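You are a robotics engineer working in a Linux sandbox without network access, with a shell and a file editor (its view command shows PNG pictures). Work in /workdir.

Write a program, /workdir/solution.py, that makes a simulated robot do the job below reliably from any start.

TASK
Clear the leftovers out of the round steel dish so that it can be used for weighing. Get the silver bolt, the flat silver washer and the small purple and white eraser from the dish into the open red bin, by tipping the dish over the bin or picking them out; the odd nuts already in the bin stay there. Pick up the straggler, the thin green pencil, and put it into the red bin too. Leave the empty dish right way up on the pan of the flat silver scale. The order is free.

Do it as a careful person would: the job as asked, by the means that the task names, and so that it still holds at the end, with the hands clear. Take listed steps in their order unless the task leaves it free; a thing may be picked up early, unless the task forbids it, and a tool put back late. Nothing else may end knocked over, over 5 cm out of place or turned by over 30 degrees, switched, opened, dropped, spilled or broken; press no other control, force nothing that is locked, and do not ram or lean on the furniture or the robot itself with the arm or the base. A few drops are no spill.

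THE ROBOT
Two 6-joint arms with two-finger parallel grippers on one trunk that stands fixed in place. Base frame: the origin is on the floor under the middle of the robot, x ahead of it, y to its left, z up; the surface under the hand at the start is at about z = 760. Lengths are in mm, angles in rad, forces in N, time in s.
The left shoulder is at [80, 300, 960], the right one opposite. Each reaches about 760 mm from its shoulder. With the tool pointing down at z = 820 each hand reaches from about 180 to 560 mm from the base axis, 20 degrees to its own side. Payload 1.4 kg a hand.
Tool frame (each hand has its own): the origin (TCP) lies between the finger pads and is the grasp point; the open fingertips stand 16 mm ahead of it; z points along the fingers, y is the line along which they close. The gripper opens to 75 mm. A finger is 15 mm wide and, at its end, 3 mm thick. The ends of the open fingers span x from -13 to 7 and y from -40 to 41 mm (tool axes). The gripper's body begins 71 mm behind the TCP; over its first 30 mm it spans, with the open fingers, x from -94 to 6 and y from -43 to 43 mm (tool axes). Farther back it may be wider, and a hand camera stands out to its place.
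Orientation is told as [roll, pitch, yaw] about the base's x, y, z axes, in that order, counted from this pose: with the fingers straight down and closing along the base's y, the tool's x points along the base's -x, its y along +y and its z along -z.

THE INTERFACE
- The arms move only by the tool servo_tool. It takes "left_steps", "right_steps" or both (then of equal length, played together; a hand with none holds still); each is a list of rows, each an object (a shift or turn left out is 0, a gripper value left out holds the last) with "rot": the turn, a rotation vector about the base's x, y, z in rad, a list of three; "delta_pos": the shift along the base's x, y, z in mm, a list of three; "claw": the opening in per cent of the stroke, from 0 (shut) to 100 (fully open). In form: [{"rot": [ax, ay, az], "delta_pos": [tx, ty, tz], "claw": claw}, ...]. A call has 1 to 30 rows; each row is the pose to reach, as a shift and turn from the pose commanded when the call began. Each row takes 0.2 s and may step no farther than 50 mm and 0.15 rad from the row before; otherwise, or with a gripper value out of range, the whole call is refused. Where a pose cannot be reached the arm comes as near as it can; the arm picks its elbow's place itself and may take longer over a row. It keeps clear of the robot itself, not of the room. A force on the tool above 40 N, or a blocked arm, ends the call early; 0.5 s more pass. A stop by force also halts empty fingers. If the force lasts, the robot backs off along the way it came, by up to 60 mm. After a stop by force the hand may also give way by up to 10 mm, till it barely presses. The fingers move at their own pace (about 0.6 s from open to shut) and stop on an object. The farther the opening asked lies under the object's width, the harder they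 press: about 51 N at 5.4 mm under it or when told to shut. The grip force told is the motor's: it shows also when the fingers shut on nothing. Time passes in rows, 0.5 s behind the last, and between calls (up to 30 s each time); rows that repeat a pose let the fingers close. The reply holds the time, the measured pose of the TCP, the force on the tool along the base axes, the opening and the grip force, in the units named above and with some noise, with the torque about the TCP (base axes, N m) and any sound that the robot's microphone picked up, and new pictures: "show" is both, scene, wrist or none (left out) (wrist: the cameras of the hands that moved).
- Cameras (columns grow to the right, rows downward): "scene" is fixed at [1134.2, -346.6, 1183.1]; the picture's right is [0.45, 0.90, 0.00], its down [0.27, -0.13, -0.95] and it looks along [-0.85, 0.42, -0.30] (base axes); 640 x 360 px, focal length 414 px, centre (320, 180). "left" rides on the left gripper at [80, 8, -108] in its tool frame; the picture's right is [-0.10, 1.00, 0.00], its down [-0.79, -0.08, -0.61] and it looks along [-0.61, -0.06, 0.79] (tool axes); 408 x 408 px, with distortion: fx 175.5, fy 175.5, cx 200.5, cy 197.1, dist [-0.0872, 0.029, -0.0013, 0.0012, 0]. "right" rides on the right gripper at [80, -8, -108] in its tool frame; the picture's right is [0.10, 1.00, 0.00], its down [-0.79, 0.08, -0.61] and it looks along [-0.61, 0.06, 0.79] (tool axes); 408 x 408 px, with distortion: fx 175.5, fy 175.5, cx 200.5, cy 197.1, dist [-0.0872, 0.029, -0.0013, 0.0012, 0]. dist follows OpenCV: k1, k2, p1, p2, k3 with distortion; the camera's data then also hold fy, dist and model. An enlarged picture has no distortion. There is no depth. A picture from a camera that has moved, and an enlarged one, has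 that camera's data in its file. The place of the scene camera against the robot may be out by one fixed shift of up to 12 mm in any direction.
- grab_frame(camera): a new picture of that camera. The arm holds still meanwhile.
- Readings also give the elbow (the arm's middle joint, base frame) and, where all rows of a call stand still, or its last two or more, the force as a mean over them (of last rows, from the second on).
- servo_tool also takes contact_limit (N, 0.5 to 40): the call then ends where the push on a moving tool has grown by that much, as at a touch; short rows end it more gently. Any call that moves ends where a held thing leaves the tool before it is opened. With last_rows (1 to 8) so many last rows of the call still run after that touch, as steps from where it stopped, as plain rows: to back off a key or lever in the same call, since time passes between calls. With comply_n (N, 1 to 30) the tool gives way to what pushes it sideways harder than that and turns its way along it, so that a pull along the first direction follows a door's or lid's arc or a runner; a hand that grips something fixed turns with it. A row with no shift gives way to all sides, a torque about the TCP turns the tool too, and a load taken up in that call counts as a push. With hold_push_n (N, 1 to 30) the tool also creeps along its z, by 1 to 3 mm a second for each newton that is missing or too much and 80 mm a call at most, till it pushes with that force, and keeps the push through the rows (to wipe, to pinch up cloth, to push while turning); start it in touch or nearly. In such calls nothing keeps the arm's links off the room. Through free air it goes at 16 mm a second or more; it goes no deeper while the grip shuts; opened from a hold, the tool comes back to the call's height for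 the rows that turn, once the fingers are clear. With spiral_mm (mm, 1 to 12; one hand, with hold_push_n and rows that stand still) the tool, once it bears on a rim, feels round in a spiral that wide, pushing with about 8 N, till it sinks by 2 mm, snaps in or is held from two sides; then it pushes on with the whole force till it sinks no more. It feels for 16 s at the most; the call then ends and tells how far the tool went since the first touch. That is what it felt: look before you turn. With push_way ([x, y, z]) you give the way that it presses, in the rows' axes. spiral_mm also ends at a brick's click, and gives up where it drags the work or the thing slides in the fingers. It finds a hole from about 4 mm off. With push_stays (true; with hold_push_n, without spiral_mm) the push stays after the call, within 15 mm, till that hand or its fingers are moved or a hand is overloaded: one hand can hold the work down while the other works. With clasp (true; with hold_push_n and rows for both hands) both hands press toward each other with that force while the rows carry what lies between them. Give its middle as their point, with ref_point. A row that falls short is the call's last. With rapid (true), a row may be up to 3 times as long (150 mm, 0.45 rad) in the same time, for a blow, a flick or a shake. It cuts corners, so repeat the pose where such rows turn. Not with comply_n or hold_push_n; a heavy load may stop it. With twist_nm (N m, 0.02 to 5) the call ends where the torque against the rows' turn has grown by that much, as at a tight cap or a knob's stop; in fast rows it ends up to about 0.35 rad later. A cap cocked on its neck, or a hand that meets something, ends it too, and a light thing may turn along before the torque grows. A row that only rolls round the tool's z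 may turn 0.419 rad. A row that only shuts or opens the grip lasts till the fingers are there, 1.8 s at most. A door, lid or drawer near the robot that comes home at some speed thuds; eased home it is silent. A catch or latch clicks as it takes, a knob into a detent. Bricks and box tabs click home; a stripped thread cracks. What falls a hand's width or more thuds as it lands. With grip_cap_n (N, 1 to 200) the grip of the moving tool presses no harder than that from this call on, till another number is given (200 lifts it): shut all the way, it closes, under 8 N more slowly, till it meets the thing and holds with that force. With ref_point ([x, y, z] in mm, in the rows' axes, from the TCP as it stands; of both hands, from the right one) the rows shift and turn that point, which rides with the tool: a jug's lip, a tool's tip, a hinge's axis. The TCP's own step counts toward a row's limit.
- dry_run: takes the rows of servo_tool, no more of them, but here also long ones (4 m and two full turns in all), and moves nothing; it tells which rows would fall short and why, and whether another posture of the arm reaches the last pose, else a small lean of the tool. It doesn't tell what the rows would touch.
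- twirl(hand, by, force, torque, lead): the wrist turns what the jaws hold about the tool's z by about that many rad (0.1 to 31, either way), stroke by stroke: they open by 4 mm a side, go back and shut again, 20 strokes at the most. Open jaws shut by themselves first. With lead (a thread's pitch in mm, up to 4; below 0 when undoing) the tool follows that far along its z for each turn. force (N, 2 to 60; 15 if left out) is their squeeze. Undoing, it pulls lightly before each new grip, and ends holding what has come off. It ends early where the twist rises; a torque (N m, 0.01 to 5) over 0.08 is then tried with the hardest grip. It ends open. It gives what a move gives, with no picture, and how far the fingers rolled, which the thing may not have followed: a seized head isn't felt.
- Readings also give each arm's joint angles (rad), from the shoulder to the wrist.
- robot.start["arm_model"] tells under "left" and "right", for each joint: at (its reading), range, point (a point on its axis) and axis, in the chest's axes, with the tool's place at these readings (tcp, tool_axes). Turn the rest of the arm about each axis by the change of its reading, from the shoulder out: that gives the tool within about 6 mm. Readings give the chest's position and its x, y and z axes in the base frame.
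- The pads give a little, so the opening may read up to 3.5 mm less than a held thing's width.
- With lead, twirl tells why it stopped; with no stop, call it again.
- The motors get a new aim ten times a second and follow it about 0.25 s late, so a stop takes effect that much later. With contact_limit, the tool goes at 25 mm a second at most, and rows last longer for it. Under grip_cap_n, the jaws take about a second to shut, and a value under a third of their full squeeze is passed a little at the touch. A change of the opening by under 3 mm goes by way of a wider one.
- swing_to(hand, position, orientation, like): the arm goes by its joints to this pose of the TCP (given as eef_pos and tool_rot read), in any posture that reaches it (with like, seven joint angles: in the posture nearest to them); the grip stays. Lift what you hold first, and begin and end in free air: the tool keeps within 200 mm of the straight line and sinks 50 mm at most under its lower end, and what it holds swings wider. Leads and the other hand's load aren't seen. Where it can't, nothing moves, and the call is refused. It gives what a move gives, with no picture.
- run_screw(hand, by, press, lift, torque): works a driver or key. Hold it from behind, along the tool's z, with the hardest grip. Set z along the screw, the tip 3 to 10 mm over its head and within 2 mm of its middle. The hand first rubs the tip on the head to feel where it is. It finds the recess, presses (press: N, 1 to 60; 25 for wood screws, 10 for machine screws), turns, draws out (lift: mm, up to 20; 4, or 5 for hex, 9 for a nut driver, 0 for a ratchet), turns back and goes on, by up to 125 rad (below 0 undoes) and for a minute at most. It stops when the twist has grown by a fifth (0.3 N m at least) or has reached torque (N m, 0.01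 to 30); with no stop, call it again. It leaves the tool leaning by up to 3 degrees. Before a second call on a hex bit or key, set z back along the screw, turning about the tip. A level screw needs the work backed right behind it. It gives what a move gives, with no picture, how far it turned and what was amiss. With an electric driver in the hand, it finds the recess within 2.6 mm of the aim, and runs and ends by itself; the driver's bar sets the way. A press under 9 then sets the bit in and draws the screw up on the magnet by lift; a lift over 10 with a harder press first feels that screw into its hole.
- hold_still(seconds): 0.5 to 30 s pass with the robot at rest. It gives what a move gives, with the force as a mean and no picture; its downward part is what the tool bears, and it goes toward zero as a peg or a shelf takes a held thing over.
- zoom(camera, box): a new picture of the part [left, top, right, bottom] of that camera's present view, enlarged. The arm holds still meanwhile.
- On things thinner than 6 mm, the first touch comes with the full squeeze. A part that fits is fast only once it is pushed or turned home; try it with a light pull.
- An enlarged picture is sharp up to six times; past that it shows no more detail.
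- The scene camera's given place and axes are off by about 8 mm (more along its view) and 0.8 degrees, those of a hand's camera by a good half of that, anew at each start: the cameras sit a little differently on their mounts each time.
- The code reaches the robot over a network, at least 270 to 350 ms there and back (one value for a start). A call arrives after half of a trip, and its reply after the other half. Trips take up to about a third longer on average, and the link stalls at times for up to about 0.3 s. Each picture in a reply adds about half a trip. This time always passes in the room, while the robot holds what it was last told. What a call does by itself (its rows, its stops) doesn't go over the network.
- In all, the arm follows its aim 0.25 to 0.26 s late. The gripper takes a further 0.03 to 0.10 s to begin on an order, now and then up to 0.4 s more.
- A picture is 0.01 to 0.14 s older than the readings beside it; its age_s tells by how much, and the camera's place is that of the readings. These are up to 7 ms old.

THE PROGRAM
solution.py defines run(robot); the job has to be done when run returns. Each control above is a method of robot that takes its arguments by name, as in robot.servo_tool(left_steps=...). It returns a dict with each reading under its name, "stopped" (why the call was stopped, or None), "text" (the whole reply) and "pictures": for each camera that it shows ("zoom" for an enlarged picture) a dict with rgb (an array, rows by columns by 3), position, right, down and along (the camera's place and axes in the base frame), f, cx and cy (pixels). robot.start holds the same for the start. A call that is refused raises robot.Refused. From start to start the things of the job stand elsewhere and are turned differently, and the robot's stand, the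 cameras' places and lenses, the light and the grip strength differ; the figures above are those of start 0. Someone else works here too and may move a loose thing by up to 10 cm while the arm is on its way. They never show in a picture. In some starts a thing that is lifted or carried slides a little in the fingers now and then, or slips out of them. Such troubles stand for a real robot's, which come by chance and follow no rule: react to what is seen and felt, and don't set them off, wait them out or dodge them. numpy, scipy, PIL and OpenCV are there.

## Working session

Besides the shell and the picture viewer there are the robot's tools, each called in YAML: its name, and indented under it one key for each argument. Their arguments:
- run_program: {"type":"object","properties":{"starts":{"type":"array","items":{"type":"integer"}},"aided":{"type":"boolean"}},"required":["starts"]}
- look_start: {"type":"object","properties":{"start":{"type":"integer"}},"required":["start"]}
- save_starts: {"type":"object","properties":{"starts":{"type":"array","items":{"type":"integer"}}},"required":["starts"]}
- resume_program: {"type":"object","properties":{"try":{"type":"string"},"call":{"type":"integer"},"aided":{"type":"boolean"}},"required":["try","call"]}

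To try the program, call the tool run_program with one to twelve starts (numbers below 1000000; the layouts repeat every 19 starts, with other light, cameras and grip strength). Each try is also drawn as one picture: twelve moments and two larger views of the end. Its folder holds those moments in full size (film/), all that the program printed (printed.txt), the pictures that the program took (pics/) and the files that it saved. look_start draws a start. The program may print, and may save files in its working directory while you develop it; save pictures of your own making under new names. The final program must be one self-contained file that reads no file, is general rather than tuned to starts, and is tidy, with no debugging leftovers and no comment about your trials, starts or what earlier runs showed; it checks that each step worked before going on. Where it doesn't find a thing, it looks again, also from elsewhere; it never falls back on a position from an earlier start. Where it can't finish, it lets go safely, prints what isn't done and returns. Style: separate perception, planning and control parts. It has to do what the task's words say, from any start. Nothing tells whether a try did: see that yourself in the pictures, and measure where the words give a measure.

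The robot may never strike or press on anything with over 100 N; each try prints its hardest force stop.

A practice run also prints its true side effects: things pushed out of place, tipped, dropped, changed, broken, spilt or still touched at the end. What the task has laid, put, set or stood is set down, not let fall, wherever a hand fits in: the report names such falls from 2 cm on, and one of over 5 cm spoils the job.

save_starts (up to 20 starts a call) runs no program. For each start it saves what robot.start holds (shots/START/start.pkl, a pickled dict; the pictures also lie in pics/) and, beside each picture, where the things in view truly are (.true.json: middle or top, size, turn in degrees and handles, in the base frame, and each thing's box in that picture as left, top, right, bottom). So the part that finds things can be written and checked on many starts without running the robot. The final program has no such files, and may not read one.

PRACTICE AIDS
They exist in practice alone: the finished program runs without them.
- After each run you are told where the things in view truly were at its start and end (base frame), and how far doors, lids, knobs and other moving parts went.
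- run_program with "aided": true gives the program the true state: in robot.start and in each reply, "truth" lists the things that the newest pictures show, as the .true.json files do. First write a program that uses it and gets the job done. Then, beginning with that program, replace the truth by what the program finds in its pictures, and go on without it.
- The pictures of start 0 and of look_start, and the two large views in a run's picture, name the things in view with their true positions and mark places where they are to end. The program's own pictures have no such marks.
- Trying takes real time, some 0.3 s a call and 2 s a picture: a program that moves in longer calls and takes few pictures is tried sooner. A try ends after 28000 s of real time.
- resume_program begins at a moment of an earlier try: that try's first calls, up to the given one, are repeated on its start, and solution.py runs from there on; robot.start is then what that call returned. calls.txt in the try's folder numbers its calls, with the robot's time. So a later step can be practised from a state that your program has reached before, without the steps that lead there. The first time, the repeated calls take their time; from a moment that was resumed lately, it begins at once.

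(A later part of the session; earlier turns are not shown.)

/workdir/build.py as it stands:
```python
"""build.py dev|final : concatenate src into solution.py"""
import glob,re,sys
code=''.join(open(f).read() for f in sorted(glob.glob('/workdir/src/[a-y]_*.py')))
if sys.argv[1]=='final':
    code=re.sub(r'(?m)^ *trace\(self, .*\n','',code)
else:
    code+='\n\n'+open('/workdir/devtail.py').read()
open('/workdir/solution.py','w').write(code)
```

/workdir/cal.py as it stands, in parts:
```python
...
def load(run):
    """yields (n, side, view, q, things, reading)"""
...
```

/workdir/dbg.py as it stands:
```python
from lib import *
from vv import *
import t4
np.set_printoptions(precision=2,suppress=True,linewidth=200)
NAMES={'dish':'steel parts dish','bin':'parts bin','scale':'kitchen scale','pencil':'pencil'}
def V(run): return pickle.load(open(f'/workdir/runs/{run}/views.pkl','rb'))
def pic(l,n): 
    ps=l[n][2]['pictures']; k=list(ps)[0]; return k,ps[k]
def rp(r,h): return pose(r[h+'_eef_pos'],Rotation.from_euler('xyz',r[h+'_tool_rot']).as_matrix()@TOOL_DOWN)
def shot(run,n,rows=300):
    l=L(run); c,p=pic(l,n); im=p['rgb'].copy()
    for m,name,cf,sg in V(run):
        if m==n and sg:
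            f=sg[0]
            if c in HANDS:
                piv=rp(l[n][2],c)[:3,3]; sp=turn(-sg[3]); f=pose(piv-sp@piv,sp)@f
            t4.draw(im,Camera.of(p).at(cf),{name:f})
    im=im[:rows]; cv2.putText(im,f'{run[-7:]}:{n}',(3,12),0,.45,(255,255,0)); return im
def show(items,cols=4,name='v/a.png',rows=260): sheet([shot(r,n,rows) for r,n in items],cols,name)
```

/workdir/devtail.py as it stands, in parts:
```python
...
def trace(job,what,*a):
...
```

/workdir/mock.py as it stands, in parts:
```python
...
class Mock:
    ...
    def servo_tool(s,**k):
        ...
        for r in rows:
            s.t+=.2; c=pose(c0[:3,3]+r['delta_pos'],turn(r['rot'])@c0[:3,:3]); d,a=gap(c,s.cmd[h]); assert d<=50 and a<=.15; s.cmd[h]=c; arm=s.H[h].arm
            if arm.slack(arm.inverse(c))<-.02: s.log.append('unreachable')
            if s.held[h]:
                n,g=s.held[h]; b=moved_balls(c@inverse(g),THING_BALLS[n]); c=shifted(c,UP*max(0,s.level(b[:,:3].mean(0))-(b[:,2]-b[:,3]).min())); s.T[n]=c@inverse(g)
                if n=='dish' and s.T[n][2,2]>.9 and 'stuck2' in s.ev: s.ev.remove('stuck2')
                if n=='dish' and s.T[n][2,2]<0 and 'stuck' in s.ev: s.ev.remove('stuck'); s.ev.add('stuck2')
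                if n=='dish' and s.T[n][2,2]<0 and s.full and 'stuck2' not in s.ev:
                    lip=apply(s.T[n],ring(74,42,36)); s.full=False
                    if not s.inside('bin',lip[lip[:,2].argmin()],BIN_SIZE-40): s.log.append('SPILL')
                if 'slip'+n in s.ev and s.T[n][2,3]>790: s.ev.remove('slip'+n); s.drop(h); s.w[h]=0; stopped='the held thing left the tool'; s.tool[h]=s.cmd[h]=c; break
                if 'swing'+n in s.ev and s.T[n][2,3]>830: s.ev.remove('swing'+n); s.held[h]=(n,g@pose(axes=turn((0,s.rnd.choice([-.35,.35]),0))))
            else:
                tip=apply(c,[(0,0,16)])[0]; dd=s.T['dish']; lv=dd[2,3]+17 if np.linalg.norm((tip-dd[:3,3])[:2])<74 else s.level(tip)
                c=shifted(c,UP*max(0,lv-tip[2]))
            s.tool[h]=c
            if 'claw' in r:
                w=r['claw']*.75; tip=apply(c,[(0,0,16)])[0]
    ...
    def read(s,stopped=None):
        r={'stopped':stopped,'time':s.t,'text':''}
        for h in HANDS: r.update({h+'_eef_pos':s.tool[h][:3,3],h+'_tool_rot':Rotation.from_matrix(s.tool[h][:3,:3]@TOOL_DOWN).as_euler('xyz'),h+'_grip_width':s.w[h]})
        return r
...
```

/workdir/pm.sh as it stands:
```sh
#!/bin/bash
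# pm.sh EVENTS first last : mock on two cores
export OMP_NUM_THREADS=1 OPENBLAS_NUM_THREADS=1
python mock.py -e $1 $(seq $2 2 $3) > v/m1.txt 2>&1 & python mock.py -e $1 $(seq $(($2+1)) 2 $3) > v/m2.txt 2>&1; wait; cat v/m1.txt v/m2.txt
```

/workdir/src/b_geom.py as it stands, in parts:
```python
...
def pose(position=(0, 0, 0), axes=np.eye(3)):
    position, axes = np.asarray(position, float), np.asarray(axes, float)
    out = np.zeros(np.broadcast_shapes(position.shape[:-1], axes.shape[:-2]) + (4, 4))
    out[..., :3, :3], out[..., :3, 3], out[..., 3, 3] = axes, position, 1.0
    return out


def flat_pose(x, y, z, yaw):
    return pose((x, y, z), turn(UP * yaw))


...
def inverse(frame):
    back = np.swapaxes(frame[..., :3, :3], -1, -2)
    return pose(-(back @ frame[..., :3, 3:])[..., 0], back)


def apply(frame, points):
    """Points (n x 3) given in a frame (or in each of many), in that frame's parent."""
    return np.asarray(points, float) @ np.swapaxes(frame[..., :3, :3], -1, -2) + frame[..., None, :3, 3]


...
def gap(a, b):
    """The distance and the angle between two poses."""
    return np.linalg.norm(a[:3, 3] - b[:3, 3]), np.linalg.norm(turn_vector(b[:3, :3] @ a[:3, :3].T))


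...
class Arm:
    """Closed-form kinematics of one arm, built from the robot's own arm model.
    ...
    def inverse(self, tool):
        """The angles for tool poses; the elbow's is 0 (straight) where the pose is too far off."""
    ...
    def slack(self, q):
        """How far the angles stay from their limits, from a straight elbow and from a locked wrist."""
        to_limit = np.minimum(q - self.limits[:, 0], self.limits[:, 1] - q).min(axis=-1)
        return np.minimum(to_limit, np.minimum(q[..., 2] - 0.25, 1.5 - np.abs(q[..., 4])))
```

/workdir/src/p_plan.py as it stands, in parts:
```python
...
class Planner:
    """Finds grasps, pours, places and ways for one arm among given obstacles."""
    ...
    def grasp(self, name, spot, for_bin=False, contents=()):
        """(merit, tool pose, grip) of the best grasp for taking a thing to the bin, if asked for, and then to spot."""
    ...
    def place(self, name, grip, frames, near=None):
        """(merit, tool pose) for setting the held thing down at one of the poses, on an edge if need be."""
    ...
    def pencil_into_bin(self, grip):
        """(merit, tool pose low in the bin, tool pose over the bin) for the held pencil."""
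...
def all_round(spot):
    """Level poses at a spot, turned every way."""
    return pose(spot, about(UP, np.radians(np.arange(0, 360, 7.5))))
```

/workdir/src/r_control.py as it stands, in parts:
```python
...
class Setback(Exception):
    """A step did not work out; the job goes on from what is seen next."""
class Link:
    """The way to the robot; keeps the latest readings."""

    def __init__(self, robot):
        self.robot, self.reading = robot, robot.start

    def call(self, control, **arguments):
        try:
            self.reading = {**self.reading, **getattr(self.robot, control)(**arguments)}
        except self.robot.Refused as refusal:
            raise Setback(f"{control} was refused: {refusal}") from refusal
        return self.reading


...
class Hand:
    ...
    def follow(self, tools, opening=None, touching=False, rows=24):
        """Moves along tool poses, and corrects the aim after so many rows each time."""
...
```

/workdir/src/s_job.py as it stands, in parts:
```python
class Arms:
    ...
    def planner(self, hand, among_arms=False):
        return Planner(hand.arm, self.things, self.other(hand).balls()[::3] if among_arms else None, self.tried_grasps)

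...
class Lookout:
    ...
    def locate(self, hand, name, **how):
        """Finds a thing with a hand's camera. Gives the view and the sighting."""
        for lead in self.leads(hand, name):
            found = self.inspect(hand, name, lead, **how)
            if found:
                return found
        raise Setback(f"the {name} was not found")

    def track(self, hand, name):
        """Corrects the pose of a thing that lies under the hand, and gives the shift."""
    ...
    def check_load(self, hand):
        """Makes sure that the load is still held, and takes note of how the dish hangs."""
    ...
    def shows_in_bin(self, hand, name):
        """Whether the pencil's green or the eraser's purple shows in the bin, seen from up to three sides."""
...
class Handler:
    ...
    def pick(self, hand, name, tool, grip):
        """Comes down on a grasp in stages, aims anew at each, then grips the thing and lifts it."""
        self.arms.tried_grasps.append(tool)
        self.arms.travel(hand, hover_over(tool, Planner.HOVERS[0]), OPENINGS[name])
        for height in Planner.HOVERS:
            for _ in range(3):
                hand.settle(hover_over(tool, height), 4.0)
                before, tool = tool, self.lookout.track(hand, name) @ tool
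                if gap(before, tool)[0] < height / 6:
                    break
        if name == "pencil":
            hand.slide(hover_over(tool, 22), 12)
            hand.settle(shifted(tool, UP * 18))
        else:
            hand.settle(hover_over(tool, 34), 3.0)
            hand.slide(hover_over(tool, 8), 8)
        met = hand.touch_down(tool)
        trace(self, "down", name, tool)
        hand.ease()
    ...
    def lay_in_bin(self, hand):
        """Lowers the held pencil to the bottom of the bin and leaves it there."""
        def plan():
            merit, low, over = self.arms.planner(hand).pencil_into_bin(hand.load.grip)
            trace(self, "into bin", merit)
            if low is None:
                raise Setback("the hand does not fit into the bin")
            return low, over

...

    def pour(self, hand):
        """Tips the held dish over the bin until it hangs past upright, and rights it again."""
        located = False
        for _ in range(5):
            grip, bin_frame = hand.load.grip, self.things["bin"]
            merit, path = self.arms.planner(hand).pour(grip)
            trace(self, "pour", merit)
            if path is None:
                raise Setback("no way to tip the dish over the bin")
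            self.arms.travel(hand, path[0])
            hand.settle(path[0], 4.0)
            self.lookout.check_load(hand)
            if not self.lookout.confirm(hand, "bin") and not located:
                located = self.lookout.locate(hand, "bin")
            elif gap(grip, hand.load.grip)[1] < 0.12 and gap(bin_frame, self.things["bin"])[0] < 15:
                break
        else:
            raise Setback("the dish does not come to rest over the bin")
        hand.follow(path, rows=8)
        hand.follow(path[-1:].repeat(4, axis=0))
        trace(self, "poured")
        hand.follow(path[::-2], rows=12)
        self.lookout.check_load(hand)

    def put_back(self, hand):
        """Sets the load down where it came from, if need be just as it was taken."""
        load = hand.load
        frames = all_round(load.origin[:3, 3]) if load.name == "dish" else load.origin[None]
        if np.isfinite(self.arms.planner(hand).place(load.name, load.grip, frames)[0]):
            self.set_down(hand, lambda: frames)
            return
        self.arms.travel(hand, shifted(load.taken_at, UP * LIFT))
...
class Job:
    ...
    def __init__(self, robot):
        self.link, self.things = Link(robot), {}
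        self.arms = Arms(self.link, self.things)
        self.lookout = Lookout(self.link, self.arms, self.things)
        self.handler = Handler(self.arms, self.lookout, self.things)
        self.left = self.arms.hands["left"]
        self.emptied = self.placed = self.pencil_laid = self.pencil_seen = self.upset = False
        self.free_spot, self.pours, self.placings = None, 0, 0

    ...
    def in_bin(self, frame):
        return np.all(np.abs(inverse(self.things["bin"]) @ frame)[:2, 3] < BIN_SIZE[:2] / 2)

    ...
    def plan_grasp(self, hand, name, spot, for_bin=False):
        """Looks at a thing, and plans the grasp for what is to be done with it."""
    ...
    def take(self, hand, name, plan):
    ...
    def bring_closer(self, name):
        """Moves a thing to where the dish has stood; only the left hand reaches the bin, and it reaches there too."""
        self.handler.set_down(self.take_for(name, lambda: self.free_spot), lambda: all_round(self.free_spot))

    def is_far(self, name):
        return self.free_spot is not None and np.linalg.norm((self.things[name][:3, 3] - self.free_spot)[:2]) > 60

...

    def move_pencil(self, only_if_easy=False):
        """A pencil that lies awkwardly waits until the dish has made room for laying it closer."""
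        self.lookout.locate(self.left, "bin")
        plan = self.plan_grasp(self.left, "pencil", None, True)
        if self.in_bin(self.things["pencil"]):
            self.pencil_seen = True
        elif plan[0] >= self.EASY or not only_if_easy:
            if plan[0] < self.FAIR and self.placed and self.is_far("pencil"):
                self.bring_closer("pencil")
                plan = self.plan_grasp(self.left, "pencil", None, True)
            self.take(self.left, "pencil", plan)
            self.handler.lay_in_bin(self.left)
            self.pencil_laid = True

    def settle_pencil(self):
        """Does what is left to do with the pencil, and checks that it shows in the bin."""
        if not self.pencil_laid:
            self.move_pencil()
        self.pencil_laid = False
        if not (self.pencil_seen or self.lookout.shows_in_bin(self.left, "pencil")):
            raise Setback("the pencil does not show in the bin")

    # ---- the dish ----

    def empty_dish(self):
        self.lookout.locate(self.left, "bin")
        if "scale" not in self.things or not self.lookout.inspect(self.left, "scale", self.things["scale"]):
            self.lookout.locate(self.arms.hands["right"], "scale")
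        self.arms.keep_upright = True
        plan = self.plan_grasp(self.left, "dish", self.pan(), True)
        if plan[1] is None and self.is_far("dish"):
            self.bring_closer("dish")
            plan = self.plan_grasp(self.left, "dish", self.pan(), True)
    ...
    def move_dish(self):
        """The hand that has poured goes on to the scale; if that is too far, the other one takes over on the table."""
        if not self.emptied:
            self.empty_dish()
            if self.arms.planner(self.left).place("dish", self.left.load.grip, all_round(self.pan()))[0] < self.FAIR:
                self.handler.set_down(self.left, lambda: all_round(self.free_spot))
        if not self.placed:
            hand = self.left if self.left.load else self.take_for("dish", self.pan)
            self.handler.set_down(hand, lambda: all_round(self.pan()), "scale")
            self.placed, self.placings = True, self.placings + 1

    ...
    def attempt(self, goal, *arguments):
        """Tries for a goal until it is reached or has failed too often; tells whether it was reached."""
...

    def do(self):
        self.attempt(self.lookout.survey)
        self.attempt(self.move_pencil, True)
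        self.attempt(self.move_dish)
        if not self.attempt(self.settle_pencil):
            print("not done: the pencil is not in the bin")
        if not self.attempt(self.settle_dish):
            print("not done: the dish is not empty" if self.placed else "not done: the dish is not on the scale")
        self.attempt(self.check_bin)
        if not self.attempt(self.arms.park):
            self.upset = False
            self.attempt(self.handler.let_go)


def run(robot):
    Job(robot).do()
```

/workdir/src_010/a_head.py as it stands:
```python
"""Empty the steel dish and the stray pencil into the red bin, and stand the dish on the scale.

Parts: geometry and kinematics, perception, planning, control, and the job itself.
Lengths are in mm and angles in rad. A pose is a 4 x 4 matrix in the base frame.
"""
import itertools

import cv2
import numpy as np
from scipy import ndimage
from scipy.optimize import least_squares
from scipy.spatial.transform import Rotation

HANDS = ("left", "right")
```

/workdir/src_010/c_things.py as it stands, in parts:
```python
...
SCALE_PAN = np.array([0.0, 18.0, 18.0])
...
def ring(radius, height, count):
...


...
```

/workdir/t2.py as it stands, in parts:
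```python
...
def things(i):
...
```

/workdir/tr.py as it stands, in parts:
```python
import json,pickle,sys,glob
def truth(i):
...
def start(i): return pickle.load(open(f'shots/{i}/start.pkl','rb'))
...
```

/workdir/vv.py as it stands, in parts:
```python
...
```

```bash
cd /workdir; cp -r src src_011; python - <<'E'
import re
p='src/b_geom.py'; s=open(p).read()
s=s.replace("q[..., 2] - 0.25, 1.5","q[..., 2] - 0.32, 1.5"); open(p,'w').write(s)
p='src/s_job.py'; s=open(p).read()
old="""                before, tool = tool, self.lookout.track(hand, name) @ tool
"""
new="""                before, tool = tool, self.lookout.track(hand, name) @ tool
                if hand.arm.slack(hand.arm.inverse(tool)) < 0.02:
                    raise Setback(f"the {name} lies farther off than it seemed")
"""
assert old in s; s=s.replace(old,new); open(p,'w').write(s)
E
python build.py dev; cat lib.py; cat > t35.py <<'E'
# planning merits over all layouts from true poses
from lib import *
from tr import *
import lib
NAMES={'dish':'steel parts dish','bin':'parts bin','scale':'kitchen scale','pencil':'pencil'}
for i in map(int,sys.argv[1:]):
    s=start(i); T={t['name']:t for t in truth(i)}
    th={n:flat_pose(*T[tn]['centre'][:2],760,np.radians(T[tn]['yaw'])) for n,tn in NAMES.items()}
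    A={h:Arm(s['arm_model'][h],np.array(s['chest position'])) for h in HANDS}
    pan=apply(th['scale'],SCALE_PAN[None])[0]; P=Planner(A['left'],th)
    m,tool,grip=P.grasp('dish',pan,True); rest={k:v for k,v in th.items() if k!='dish'}; Q=Planner(A['left'],rest)
    pm,path=Q.pour(grip); plm,pt=Q.place('dish',grip,all_round(pan))
    el=lambda t,h='left':np.degrees(A[h].inverse(t)[...,2].min()) if t is not None else np.nan
    pe=P.grasp('pencil',None,True); th2={**th,'dish':pose(pan)}; pe2=Planner(A['left'],th2).grasp('pencil',None,True)
    r=Planner(A['right'],th).grasp('dish',pan); rp=Planner(A['right'],th2).grasp('pencil',th['dish'][:3,3])
    print(i,'dish %.2f e%.0f pour %.2f e%.0f place %.2f e%.0f | right dish %.2f | pencil %.2f e%.0f later %.2f e%.0f right %.2f'%(m,el(tool),pm,el(path),plm,el(pt),r[0],pe[0],el(pe[1]),pe2[0],el(pe2[1]),rp[0]),flush=True)
E
export OMP_NUM_THREADS=1 OPENBLAS_NUM_THREADS=1; (python t35.py $(seq 0 9) > v/a.txt &  python t35.py $(seq 10 18) > v/b.txt; wait); cat v/a.txt v/b.txt
```

```text
import glob
for _f in sorted(glob.glob('/workdir/src/[a-y]_*.py')):
    exec(compile(open(_f).read(), _f, 'exec'))
0 dish -2.15 e111 pour -0.93 e71 place -0.89 e48 | right dish -0.75 | pencil -0.34 e49 later -0.34 e49 right -0.18
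1 dish -2.16 e92 pour -0.93 e54 place -0.89 e58 | right dish -0.91 | pencil -0.21 e66 later -0.21 e66 right -0.30
2 dish -3.06 e96 pour -0.96 e80 place -1.76 e38 | right dish -0.75 | pencil -0.34 e55 later -0.34 e55 right -0.18
3 dish -2.18 e102 pour -0.96 e41 place -0.89 e44 | right dish -0.75 | pencil -0.38 e43 later -0.38 e43 right -0.24
4 dish -2.15 e134 pour -0.92 e44 place -0.89 e51 | right dish -0.91 | pencil -0.57 e73 later -0.57 e73 right -0.45
5 dish -3.04 e100 pour -0.95 e48 place -1.76 e40 | right dish -0.75 | pencil -0.46 e41 later -0.46 e41 right -0.13
6 dish -2.15 e105 pour -0.93 e37 place -0.89 e43 | right dish -0.75 | pencil -0.23 e56 later -0.23 e56 right -0.18
7 dish -2.21 e121 pour -0.99 e115 place -0.89 e122 | right dish -inf | pencil -0.18 e111 later -0.18 e111 right -inf
8 dish -2.38 e95 pour -0.96 e65 place -1.09 e36 | right dish -0.75 | pencil -inf enan later -inf enan right -0.18
9 dish -2.16 e119 pour -0.93 e55 place -0.89 e42 | right dish -0.91 | pencil -0.81 e48 later -0.81 e48 right -0.30
10 dish -2.19 e104 pour -0.97 e52 place -0.89 e46 | right dish -0.92 | pencil -1.00 e47 later -1.00 e47 right -1.00
11 dish -2.17 e102 pour -0.94 e52 place -0.89 e44 | right dish -0.75 | pencil -0.23 e58 later -0.23 e58 right -0.24
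12 dish -2.16 e99 pour -1.26 e60 place -0.83 e42 | right dish -0.75 | pencil -2.50 e44 later -1.86 e45 right -0.26
13 dish -2.15 e118 pour -1.25 e55 place -0.83 e46 | right dish -0.75 | pencil -0.60 e64 later -0.60 e64 right -0.13
14 dish -2.15 e104 pour -0.92 e41 place -0.89 e45 | right dish -0.75 | pencil -0.87 e52 later -0.87 e52 right -0.18
15 dish -2.13 e104 pour -1.23 e57 place -0.83 e42 | right dish -0.75 | pencil -1.02 e48 later -1.02 e48 right -0.30
16 dish -2.17 e105 pour -0.95 e46 place -0.89 e50 | right dish -0.91 | pencil -1.67 e46 later -1.41 e42 right -0.27
17 dish -3.24 e85 pour -0.91 e61 place -2.12 e32 | right dish -0.75 | pencil -2.18 e40 later -1.90 e40 right -0.13
18 dish -2.16 e120 pour -0.94 e54 place -0.89 e41 | right dish -0.91 | pencil -0.21 e67 later -0.21 e67 right -0.30
```

```bash
cd /workdir; sed -i 's/all_round(self.pan()))\[0\] < self.FAIR:/all_round(self.pan()))[0] < self.EASY:/' src/s_job.py; grep -n "self.EASY\|self.FAIR" src/s_job.py; time ./pm.sh stuck 0 9
```

```text
440:        elif plan[0] >= self.EASY or not only_if_easy:
441:            if plan[0] < self.FAIR and self.placed and self.is_far("pencil"):
475:            if self.arms.planner(self.left).place("dish", self.left.load.grip, all_round(self.pan()))[0] < self.EASY:
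0 ok 260s/12 [('something still shows in the dish', 1)]
2 ok 403s/16 [('something still shows in the dish', 1)]
4 ok 245s/20 [('something still shows in the dish', 1)]
6 ok 259s/11 [('something still shows in the dish', 1)]
8 ok 371s/12 [('something still shows in the dish', 1)]
1 ok 247s/13 [('something still shows in the dish', 1)]
3 ok 259s/11 [('something still shows in the dish', 1)]
5 ok 400s/15 [('something still shows in the dish', 1)]
7 ok 255s/16 [('something still shows in the dish', 1)]
9 ok 250s/15 [('fall pencil 17', 1), ('something still shows in the dish', 1)]
real	1m10.842s
user	2m13.884s
sys	0m5.718s
```

```bash
cd /workdir; time ./pm.sh blindbin,blinddish,blindscale,blindpencil 0 9
```

```text
0 ok 192s/9 
2 ok 244s/10 
4 ok 190s/15 
6 ok 195s/8 
8 ok 323s/11 
1 ok 184s/11 
3 ok 197s/7 
5 ok 256s/9 
7 ok 221s/12 
9 ok 193s/11 [('fall pencil 17', 1)]
real	0m52.062s
user	1m38.056s
sys	0m3.598s
```

```bash
cd /workdir; cat cal.py | head -40; grep -h -A2 poured runs/011_start*/out.txt | grep held | cut -c1-100; cat > t36.py <<'E'
from dbg import *
import re,os
items=[]
for run in sorted(os.listdir('runs')):
    if run[:3]!='011': continue
    t=open(f'runs/{run}/out.txt').read().split('\n'); i=[k for k,x in enumerate(t) if 'poured' in x][0]
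    before=[int(x.split()[0]) for x in t[:i] if ' held ' in x][-1]; after=[int(x.split()[0]) for x in t[i:] if ' held ' in x][0]
    items.append((run,before,after))
show([(r,b) for r,b,a in items[:4]]+[(r,a) for r,b,a in items[:4]],4,rows=330)
E
python t36.py
```

```text
from dbg import *
class FL:
    def __init__(s,r): s.reading=r
def load(run):
    """yields (n, side, view, q, things, reading)"""
    l=L(run); link=FL(l[0][2]); hands={h:Hand(link,h) for h in HANDS}; eyes=Eyes(link,hands); T={}
    for n,(name,k,r) in enumerate(l):
        link.reading=r
        for c,p in r['pictures'].items():
            if c in HANDS and n: eyes.learn_mount(hands[c],p)
    out=[]
    for n,(name,k,r) in enumerate(l):
        link.reading=r
        for t in r.get('truth',[]): T[t['name']]=t
        for c,p in r['pictures'].items():
            if c in HANDS:
                th={}
                for nm,tn in NAMES.items():
                    t=T.get(tn)
                    if t and t['tilt']<2 and t['foot_top_z'][0]<780: th[nm]=flat_pose(*t['centre'][:2],t['foot_top_z'][0],np.radians(t['yaw']))
                out.append(dict(n=n,side=c,view=eyes.view_of(c,p),q=hands[c].angles,th=th,width=hands[c].width,arm=hands[c].arm,pic=p))
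    return out
def nudged(frame,x,pivot):
    spin=turn(x[:3]); return pose(spin@(frame[:3,3]-pivot)+pivot+x[3:],spin@frame[:3,:3])
def matches(d,cam,reach,names=('bin','dish','scale')):
    v=d['view']; c0=v.camera; v.camera=cam; M=[]
    for n in names:
        if n in d['th'] and np.linalg.norm(d['th'][n][:3,3]-cam.place)<560 and not(n=='dish' and 1<d['width']<10):
            m=SHAPES[n].match(v,d['th'][n],reach)
            if m: M.append((apply(d['th'][n],SHAPES[n].outline.points[m[0]]),m[1],m[2],m[3]))
    v.camera=c0
    return [np.concatenate(a) for a in zip(*M)] if M else None
def bundle(D,model,prior,reaches=(12,12,8,8,6,4,3,3,2)):
    x=np.zeros(len(prior))
    for reach in reaches:
        Ms=[(d,m) for d in D for m in [matches(d,model(d,x),reach)] if m]
        f=lambda x: np.concatenate([m[3]*np.sum((model(d,x).project(m[0])-m[1])*m[2],1) for d,m in Ms]+[x/prior*1.5])
        x=least_squares(f,x,loss='cauchy',f_scale=max(.7,reach/4),x_scale=prior,max_nfev=6).x
    return x
def joint_model(d,x):
 61 163.2 held 0.84 r62 h20 [-0.  0.  1.] lean 49 s dish[483, 258, 967] y-41.0 t36
 68 162.3 held 0.97 r72 h29 [0. 0. 0.] lean 55 s dish[484, 319, 972] y-41.0 t25
 51 144.5 held 1.02 r65 h18 [-1.  0. -1.] lean 50 s dish[461, 312, 967] y-33.0 t35
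 38 115.1 held 1.07 r63 h16 [ 2. -0.  2.] lean 37 s dish[500, 380, 961] y-7.0 t34
 38 105.3 held 0.82 r68 h25 [-1.  0. -0.] lean 48 s dish[431, 176, 940] y-10.0 t34
 70 170.0 held 0.98 r63 h18 [-2. -3. -3.] lean 47 s dish[499, 370, 943] y-35.0 t35
 42 113.1 held 0.88 r59 h18 [-2.  1. -1.] lean 46 s dish[488, 382, 948] y-146.0 t39
 71 168.3 held 0.84 r74 h14 [0. 1. 0.] lean 46 s dish[417, 289, 968] y-7.0 t38Traceback (most recent call last):
  File "/workdir/t36.py", line 7, in <module>
    before=[int(x.split()[0]) for x in t[:i] if ' held ' in x][-1]; after=[int(x.split()[0]) for x in t[i:] if ' held ' in x][0]
                                                                           ~~~^^^^^^^^^^^^^^
ValueError: invalid literal for int() with base 10: 'STOPPED'
```

View /workdir/v/a.png

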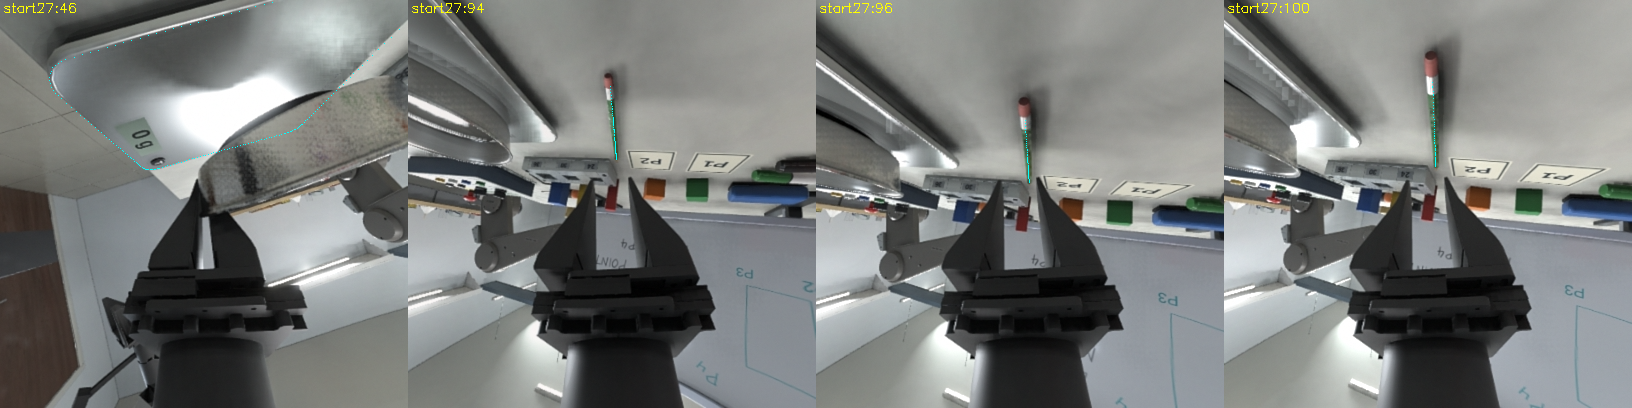

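```bash
cd /workdir; for d in runs/009* runs/010* runs/011*; do echo "$(basename $d): $(grep heard $d/out.txt | sed 's/heard://' | awk '{$2=""; printf "%s;", $0}' | tr -s ' ') | $(grep -h 'in bin\|contents' $d/out.txt | awk '{printf "%s ", $(NF-1) ":" $NF}')"; done; python - <<'E'
from cal import *
l=L('011_start27'); print({k:v for k,v in l[36][2].items() if k not in('pictures','text','truth')}.keys()); print([ (k,v) for k,v in l[36][2].items() if 'hear' in k or 'sound' in k])
E
```

```text
009_start12:  | 
009_start2:  | contents:2175 spot,:to_pour) 
009_start8:  | contents:1907 spot,:to_pour) 
009_start9:  | contents:1855 spot,:to_pour) 
010_start12: 34 thud, thud; | contents:2483 contents:0 137:86 
010_start2: 62 thud;63 thud, thud; | contents:2176 contents:26 50:117 
010_start8: 35 thud;36 thud, thud; | contents:1895 contents:0 contents:96 151:170 
010_start9:  | 
011_start13: 55 thud, thud;56 thud; | contents:3540 pencil:46 contents:0 eraser:169 
011_start14: 63 thud, thud, thud; | contents:2459 pencil:46 contents:0 eraser:133 
011_start15: 45 thud;46 thud; | contents:2100 pencil:50 contents:0 eraser:54 
011_start16: 33 thud, thud, thud; | contents:2064 pencil:122 contents:0 eraser:178 
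011_start17: 33 thud, thud; | contents:1117 contents:0 pencil:140 contents:30 eraser:0 eraser:156 
011_start18: 65 thud; | contents:1978 pencil:77 contents:0 eraser:166 
011_start27: 36 thud, thud;37 thud; | contents:2032 contents:0 pencil:170 contents:70 eraser:87 
011_start28: 66 thud, thud, thud; | contents:1863 contents:0 pencil:52 contents:0 eraser:236 
dict_keys(['stopped', 'time', 'left_eef_pos', 'left_tool_rot', 'left_force', 'left_wrist_torque', 'left_grip_width', 'left_grasp_force', 'left_joint angles', 'left_elbow', 'right_eef_pos', 'right_tool_rot', 'right_force', 'right_wrist_torque', 'right_grip_width', 'right_grasp_force', 'right_joint angles', 'right_elbow', 'chest position', 'chest axes', 'arm_model', "left joints allow a turn about the tool's z of", "right joints allow a turn about the tool's z of", 'taken', 'left_mean force', 'right_mean force', 'heard'])
[('heard', 'thud, thud')]
```

```bash
cd /workdir; python - <<'E'
def sub(p,old,new):
    s=open(p).read(); assert s.count(old)==1,(p,old,s.count(old)); open(p,'w').write(s.replace(old,new))
sub('src/a_head.py',"from scipy.optimize import least_squares\n","")
sub('lib.py',"import glob\n","import glob\nfrom scipy.optimize import least_squares\n")
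sub('src/r_control.py','''    """The way to the robot; keeps the latest readings."""

    def __init__(self, robot):
        self.robot, self.reading = robot, robot.start

    def call(self, control, **arguments):
        try:
            self.reading = {**self.reading, **getattr(self.robot, control)(**arguments)}
        except self.robot.Refused as refusal:
            raise Setback(f"{control} was refused: {refusal}") from refusal
        return self.reading
''','''    """The way to the robot; keeps the latest readings, and counts the thuds that were heard."""

    def __init__(self, robot):
        self.robot, self.reading, self.thuds = robot, robot.start, 0

    def call(self, control, **arguments):
        try:
            reply = getattr(self.robot, control)(**arguments)
        except self.robot.Refused as refusal:
            raise Setback(f"{control} was refused: {refusal}") from refusal
        self.reading = {**self.reading, **reply}
        self.thuds += str(reply.get("heard")).count("thud")
        return self.reading
''')
p='src/s_job.py'
sub(p,'''            merit, low, over = self.arms.planner(hand).pencil_into_bin(hand.load.grip)
            trace(self, "into bin", merit)
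''','''            _, low, over = self.arms.planner(hand).pencil_into_bin(hand.load.grip)
            trace(self, "into bin", _)
''')
sub(p,'''    def pour(self, hand):
        """Tips the held dish over the bin until it hangs past upright, and rights it again."""
        located = False
        for _ in range(5):
            grip, bin_frame = hand.load.grip, self.things["bin"]
            merit, path = self.arms.planner(hand).pour(grip)
            trace(self, "pour", merit)
''','''    def line_up_pour(self, hand):
        """Brings the held dish to the start of a pour that suits how it hangs and where the bin shows; gives that pour."""
        located = False
        for _ in range(5):
            grip, bin_frame = hand.load.grip, self.things["bin"]
            _, path = self.arms.planner(hand).pour(grip)
            trace(self, "pour", _)
''')
sub(p,'''gap(bin_frame, self.things["bin"])[0] < 15:
                break
        else:
            raise Setback("the dish does not come to rest over the bin")
        hand.follow(path, rows=8)
        hand.follow(path[-1:].repeat(4, axis=0))
        trace(self, "poured")
        hand.follow(path[::-2], rows=12)
        self.lookout.check_load(hand)
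''','''gap(bin_frame, self.things["bin"])[0] < 15:
                return path
        raise Setback("the dish does not come to rest over the bin")

    def pour(self, hand):
        """Tips the held dish past upright over the bin and rights it; once more if nothing is heard to land."""
        thuds = hand.link.thuds
        for _ in range(2):
            path = self.line_up_pour(hand)
            hand.follow(path, rows=8)
            hand.follow(path[-1:].repeat(4, axis=0))
            trace(self, "poured")
            hand.follow(path[::-2], rows=12)
            self.lookout.check_load(hand)
            if hand.link.thuds > thuds:
                break
''')
s=open(p).read()
a=s.index("    def move_pencil(self"); b=s.index("    # ---- the dish ----\n\n    def empty_dish")
s=s[:a]+'''    def move_pencil(self, only_if_easy):
        """A pencil that lies awkwardly waits until the dish has made room for laying it closer."""
        self.lookout.locate(self.left, "bin")
        plan = self.plan_grasp(self.left, "pencil", None, True)
        if self.in_bin(self.things["pencil"]):
            self.pencil_laid = True
        elif plan[0] >= self.EASY or not only_if_easy:
            if plan[0] < self.FAIR and self.placed and self.is_far("pencil"):
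                self.bring_closer("pencil")
                plan = self.plan_grasp(self.left, "pencil", None, True)
            self.take(self.left, "pencil", plan)
            self.handler.lay_in_bin(self.left)
            self.pencil_laid = True

    def settle_pencil(self, only_if_easy=False):
        """Does what is left to do with the pencil, and checks that it shows in the bin."""
        if not self.pencil_laid:
            self.move_pencil(only_if_easy)
        if self.pencil_laid and not self.lookout.shows_in_bin(self.left, "pencil"):
            self.pencil_laid = False
            raise Setback("the pencil does not show in the bin")

'''+s[b:]
a=s.index("    def do(self):"); b=s.index("def run(robot)")
s=s[:a]+'''    def do(self):
        self.attempt(self.lookout.survey)
        pencil_done = self.attempt(self.settle_pencil, True) and self.pencil_laid
        dish_done = self.attempt(self.settle_dish)
        if not pencil_done:
            pencil_done = self.attempt(self.settle_pencil)
        if not (dish_done and self.pencil_first):
            dish_done = self.attempt(self.settle_dish)
XX

'''+s[b:]
s=s.replace('''        pencil_done = self.attempt(self.settle_pencil, True) and self.pencil_laid
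        dish_done = self.attempt(self.settle_dish)
        if not pencil_done:
            pencil_done = self.attempt(self.settle_pencil)
        if not (dish_done and self.pencil_first):
            dish_done = self.attempt(self.settle_dish)
XX
''','''        pencil_done = self.attempt(self.settle_pencil, True) and self.pencil_laid
        dish_done = self.attempt(self.settle_dish)
        if not pencil_done:
            pencil_done = self.attempt(self.settle_pencil)
            dish_done = self.attempt(self.settle_dish)
        self.attempt(self.check_bin)
        if not self.attempt(self.arms.park):
            self.upset = False
            self.attempt(self.handler.let_go)
        if not pencil_done:
            print("not done: the pencil is not in the bin")
        if not dish_done:
            print("not done: the dish is not empty" if self.placed else "not done: the dish is not on the scale")

''')
s=s.replace("self.emptied = self.placed = self.pencil_laid = self.pencil_seen = self.upset = False","self.emptied = self.placed = self.pencil_laid = self.upset = False")
open(p,'w').write(s)
sub('mock.py',"                    lip=apply(s.T[n],ring(74,42,36)); s.full=False\n","                    lip=apply(s.T[n],ring(74,42,36)); s.full=False; s.heard='thud'\n")
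sub('mock.py',"r={'stopped':stopped,'time':s.t,'text':''}","r={'stopped':stopped,'time':s.t,'text':'','heard':s.__dict__.pop('heard',None)}")
E
tail -75 src/s_job.py; ./pm.sh none 0 18
```

```text
        plan = self.plan_grasp(self.left, "dish", self.pan(), True)
        if plan[1] is None and self.is_far("dish"):
            self.bring_closer("dish")
            plan = self.plan_grasp(self.left, "dish", self.pan(), True)
        self.take(self.left, "dish", plan)
        self.handler.pour(self.left)
        self.emptied, self.arms.keep_upright, self.pours = True, False, self.pours + 1

    def move_dish(self):
        """The hand that has poured goes on to the scale; if that is too far, the other one takes over on the table."""
        if not self.emptied:
            self.empty_dish()
            if self.arms.planner(self.left).place("dish", self.left.load.grip, all_round(self.pan()))[0] < self.EASY:
                self.handler.set_down(self.left, lambda: all_round(self.free_spot))
        if not self.placed:
            hand = self.left if self.left.load else self.take_for("dish", self.pan)
            self.handler.set_down(hand, lambda: all_round(self.pan()), "scale")
            self.placed, self.placings = True, self.placings + 1

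    def settle_dish(self):
        """Does what is left to do with the dish, and checks that it stands on the pan with nothing in it."""
        self.move_dish()
        hand = self.lookout.best_viewer("scale")
        view, _ = self.lookout.locate(hand, "scale")
        sighting = self.lookout.spot("dish", view, pose(self.pan()))
        contents = self.lookout.dish_contents(hand)
        off_pan = np.linalg.norm(((sighting.frame if sighting else self.things["dish"])[:3, 3] - self.pan())[:2])
        trace(self, "off pan", off_pan)
        if off_pan > self.MOST_OFF_PAN + 8 * (self.placings > 1):
            self.placed = False
            raise Setback("the dish is not on the middle of the pan")
        if len(contents) > self.MOST_SPECKS:
            self.emptied = self.pours > 2
            raise Setback("something still shows in the dish")

    # ---- the whole ----

    def check_bin(self):
        if not self.lookout.shows_in_bin(self.left, "eraser"):
            print("not done: the eraser does not show in the bin")

    def attempt(self, goal, *arguments):
        """Tries for a goal until it is reached or has failed too often; tells whether it was reached."""
        for _ in range(self.MOST_SETBACKS):
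            try:
                for hand in self.arms.hands.values() if self.upset else ():
                    self.handler.make_safe(hand)
                self.upset = False
                goal(*arguments)
                return True
            except Setback as setback:
                print(f"setback: {setback}")
                trace(self, "SETBACK", setback)
                self.upset = True
        return False

    def do(self):
        self.attempt(self.lookout.survey)
        pencil_done = self.attempt(self.settle_pencil, True) and self.pencil_laid
        dish_done = self.attempt(self.settle_dish)
        if not pencil_done:
            pencil_done = self.attempt(self.settle_pencil)
            dish_done = self.attempt(self.settle_dish)
        self.attempt(self.check_bin)
        if not self.attempt(self.arms.park):
            self.upset = False
            self.attempt(self.handler.let_go)
        if not pencil_done:
            print("not done: the pencil is not in the bin")
        if not dish_done:
            print("not done: the dish is not empty" if self.placed else "not done: the dish is not on the scale")


def run(robot):
    Job(robot).do()
0 ok 161s/8 
2 ok 195s/8 
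4 ok 158s/14 
6 ok 168s/8 
8 ok 284s/10 
10 ok 162s/11 
12 ok 236s/20 [('fall pencil 17', 1)]
14 ok 169s/13 [('fall pencil 17', 1)]
16 ok 200s/15 [('fall pencil 17', 1)]
18 ok 169s/11 
1 ok 159s/9 
3 ok 178s/7 
5 ok 201s/8 
7 ok 162s/12 
9 ok 164s/11 [('fall pencil 17', 1)]
11 ok 168s/8 
13 ok 171s/15 
15 ok 158s/13 
17 ok 274s/19 [('fall pencil 17', 1)]
```

```bash
cd /workdir; grep -h "shut dish" runs/00[5-9]*/out.txt runs/01*/out.txt | awk '{printf "%s ",$NF}'; echo; grep -h "hold dish" runs/01*/out.txt | awk '{print $NF}' | sort -n | uniq -c | tr '\n' ';'; echo; grep -h "shut pencil" runs/00[5-9]*/out.txt runs/01*/out.txt | awk '{printf "%s ",$NF}'; echo; python - <<'E'
from tr import *
for t in truth(0):
    if t['name'] in('bolt','washer','eraser','pencil','steel parts dish'): print(t)
E
```

```text
4.4 4.5 4.4 3.1 3.8 3.3 3.7 0.0 3.1 5.5 5.6 4.9 2.7 4.5 5.1 4.5 4.8 5.3 5.1 4.5 4.7 4.6 5.7 4.4 
      2 2.7;      2 3.8;      2 4.1;      3 4.2;      2 4.4;      9 4.5;      5 4.6;      7 4.7;      4 4.8;      6 4.9;      1 5.0;      1 5.1;      4 5.5;      7 5.6;
5.1 5.5 5.4 5.8 5.8 6.0 5.4 6.1 6.3 5.5 5.9 5.3 5.3 5.2 5.3 5.6 6.0 6.0 6.0 4.9 5.1 6.1 5.4 5.4 5.5 5.2 5.3 5.8 
{'name': 'bolt', 'centre': [555.0, 126.0, 783.0], 'size': [58.0, 20.0, 17.0], 'yaw': -90.0, 'tilt': 0, 'foot_top_z': [774.0, 791.0], 'box': [396, 260, 420, 270]}
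{'name': 'eraser', 'centre': [487.0, 126.0, 780.0], 'size': [62.0, 22.0, 12.0], 'yaw': -90.0, 'tilt': 0, 'foot_top_z': [774.0, 786.0], 'box': [370, 248, 400, 262]}
{'name': 'washer', 'centre': [523.0, 126.0, 775.0], 'size': [24.0, 24.0, 3.0], 'yaw': -90.0, 'tilt': 0, 'foot_top_z': [774.0, 777.0], 'box': [390, 261, 402, 268]}
{'name': 'pencil', 'centre': [509.0, -26.0, 764.0], 'size': [172.0, 8.0, 8.0], 'yaw': 16.0, 'tilt': 0, 'foot_top_z': [760.0, 768.0], 'box': [296, 266, 361, 303]}
{'name': 'steel parts dish', 'centre': [520.0, 126.0, 781.0], 'size': [150.0, 146.0, 42.0], 'yaw': -90.0, 'tilt': 0, 'foot_top_z': [760.0, 802.0], 'box': [358, 236, 434, 282]}
```

```bash
cd /workdir; python build.py dev
```

```text
(no output)
```

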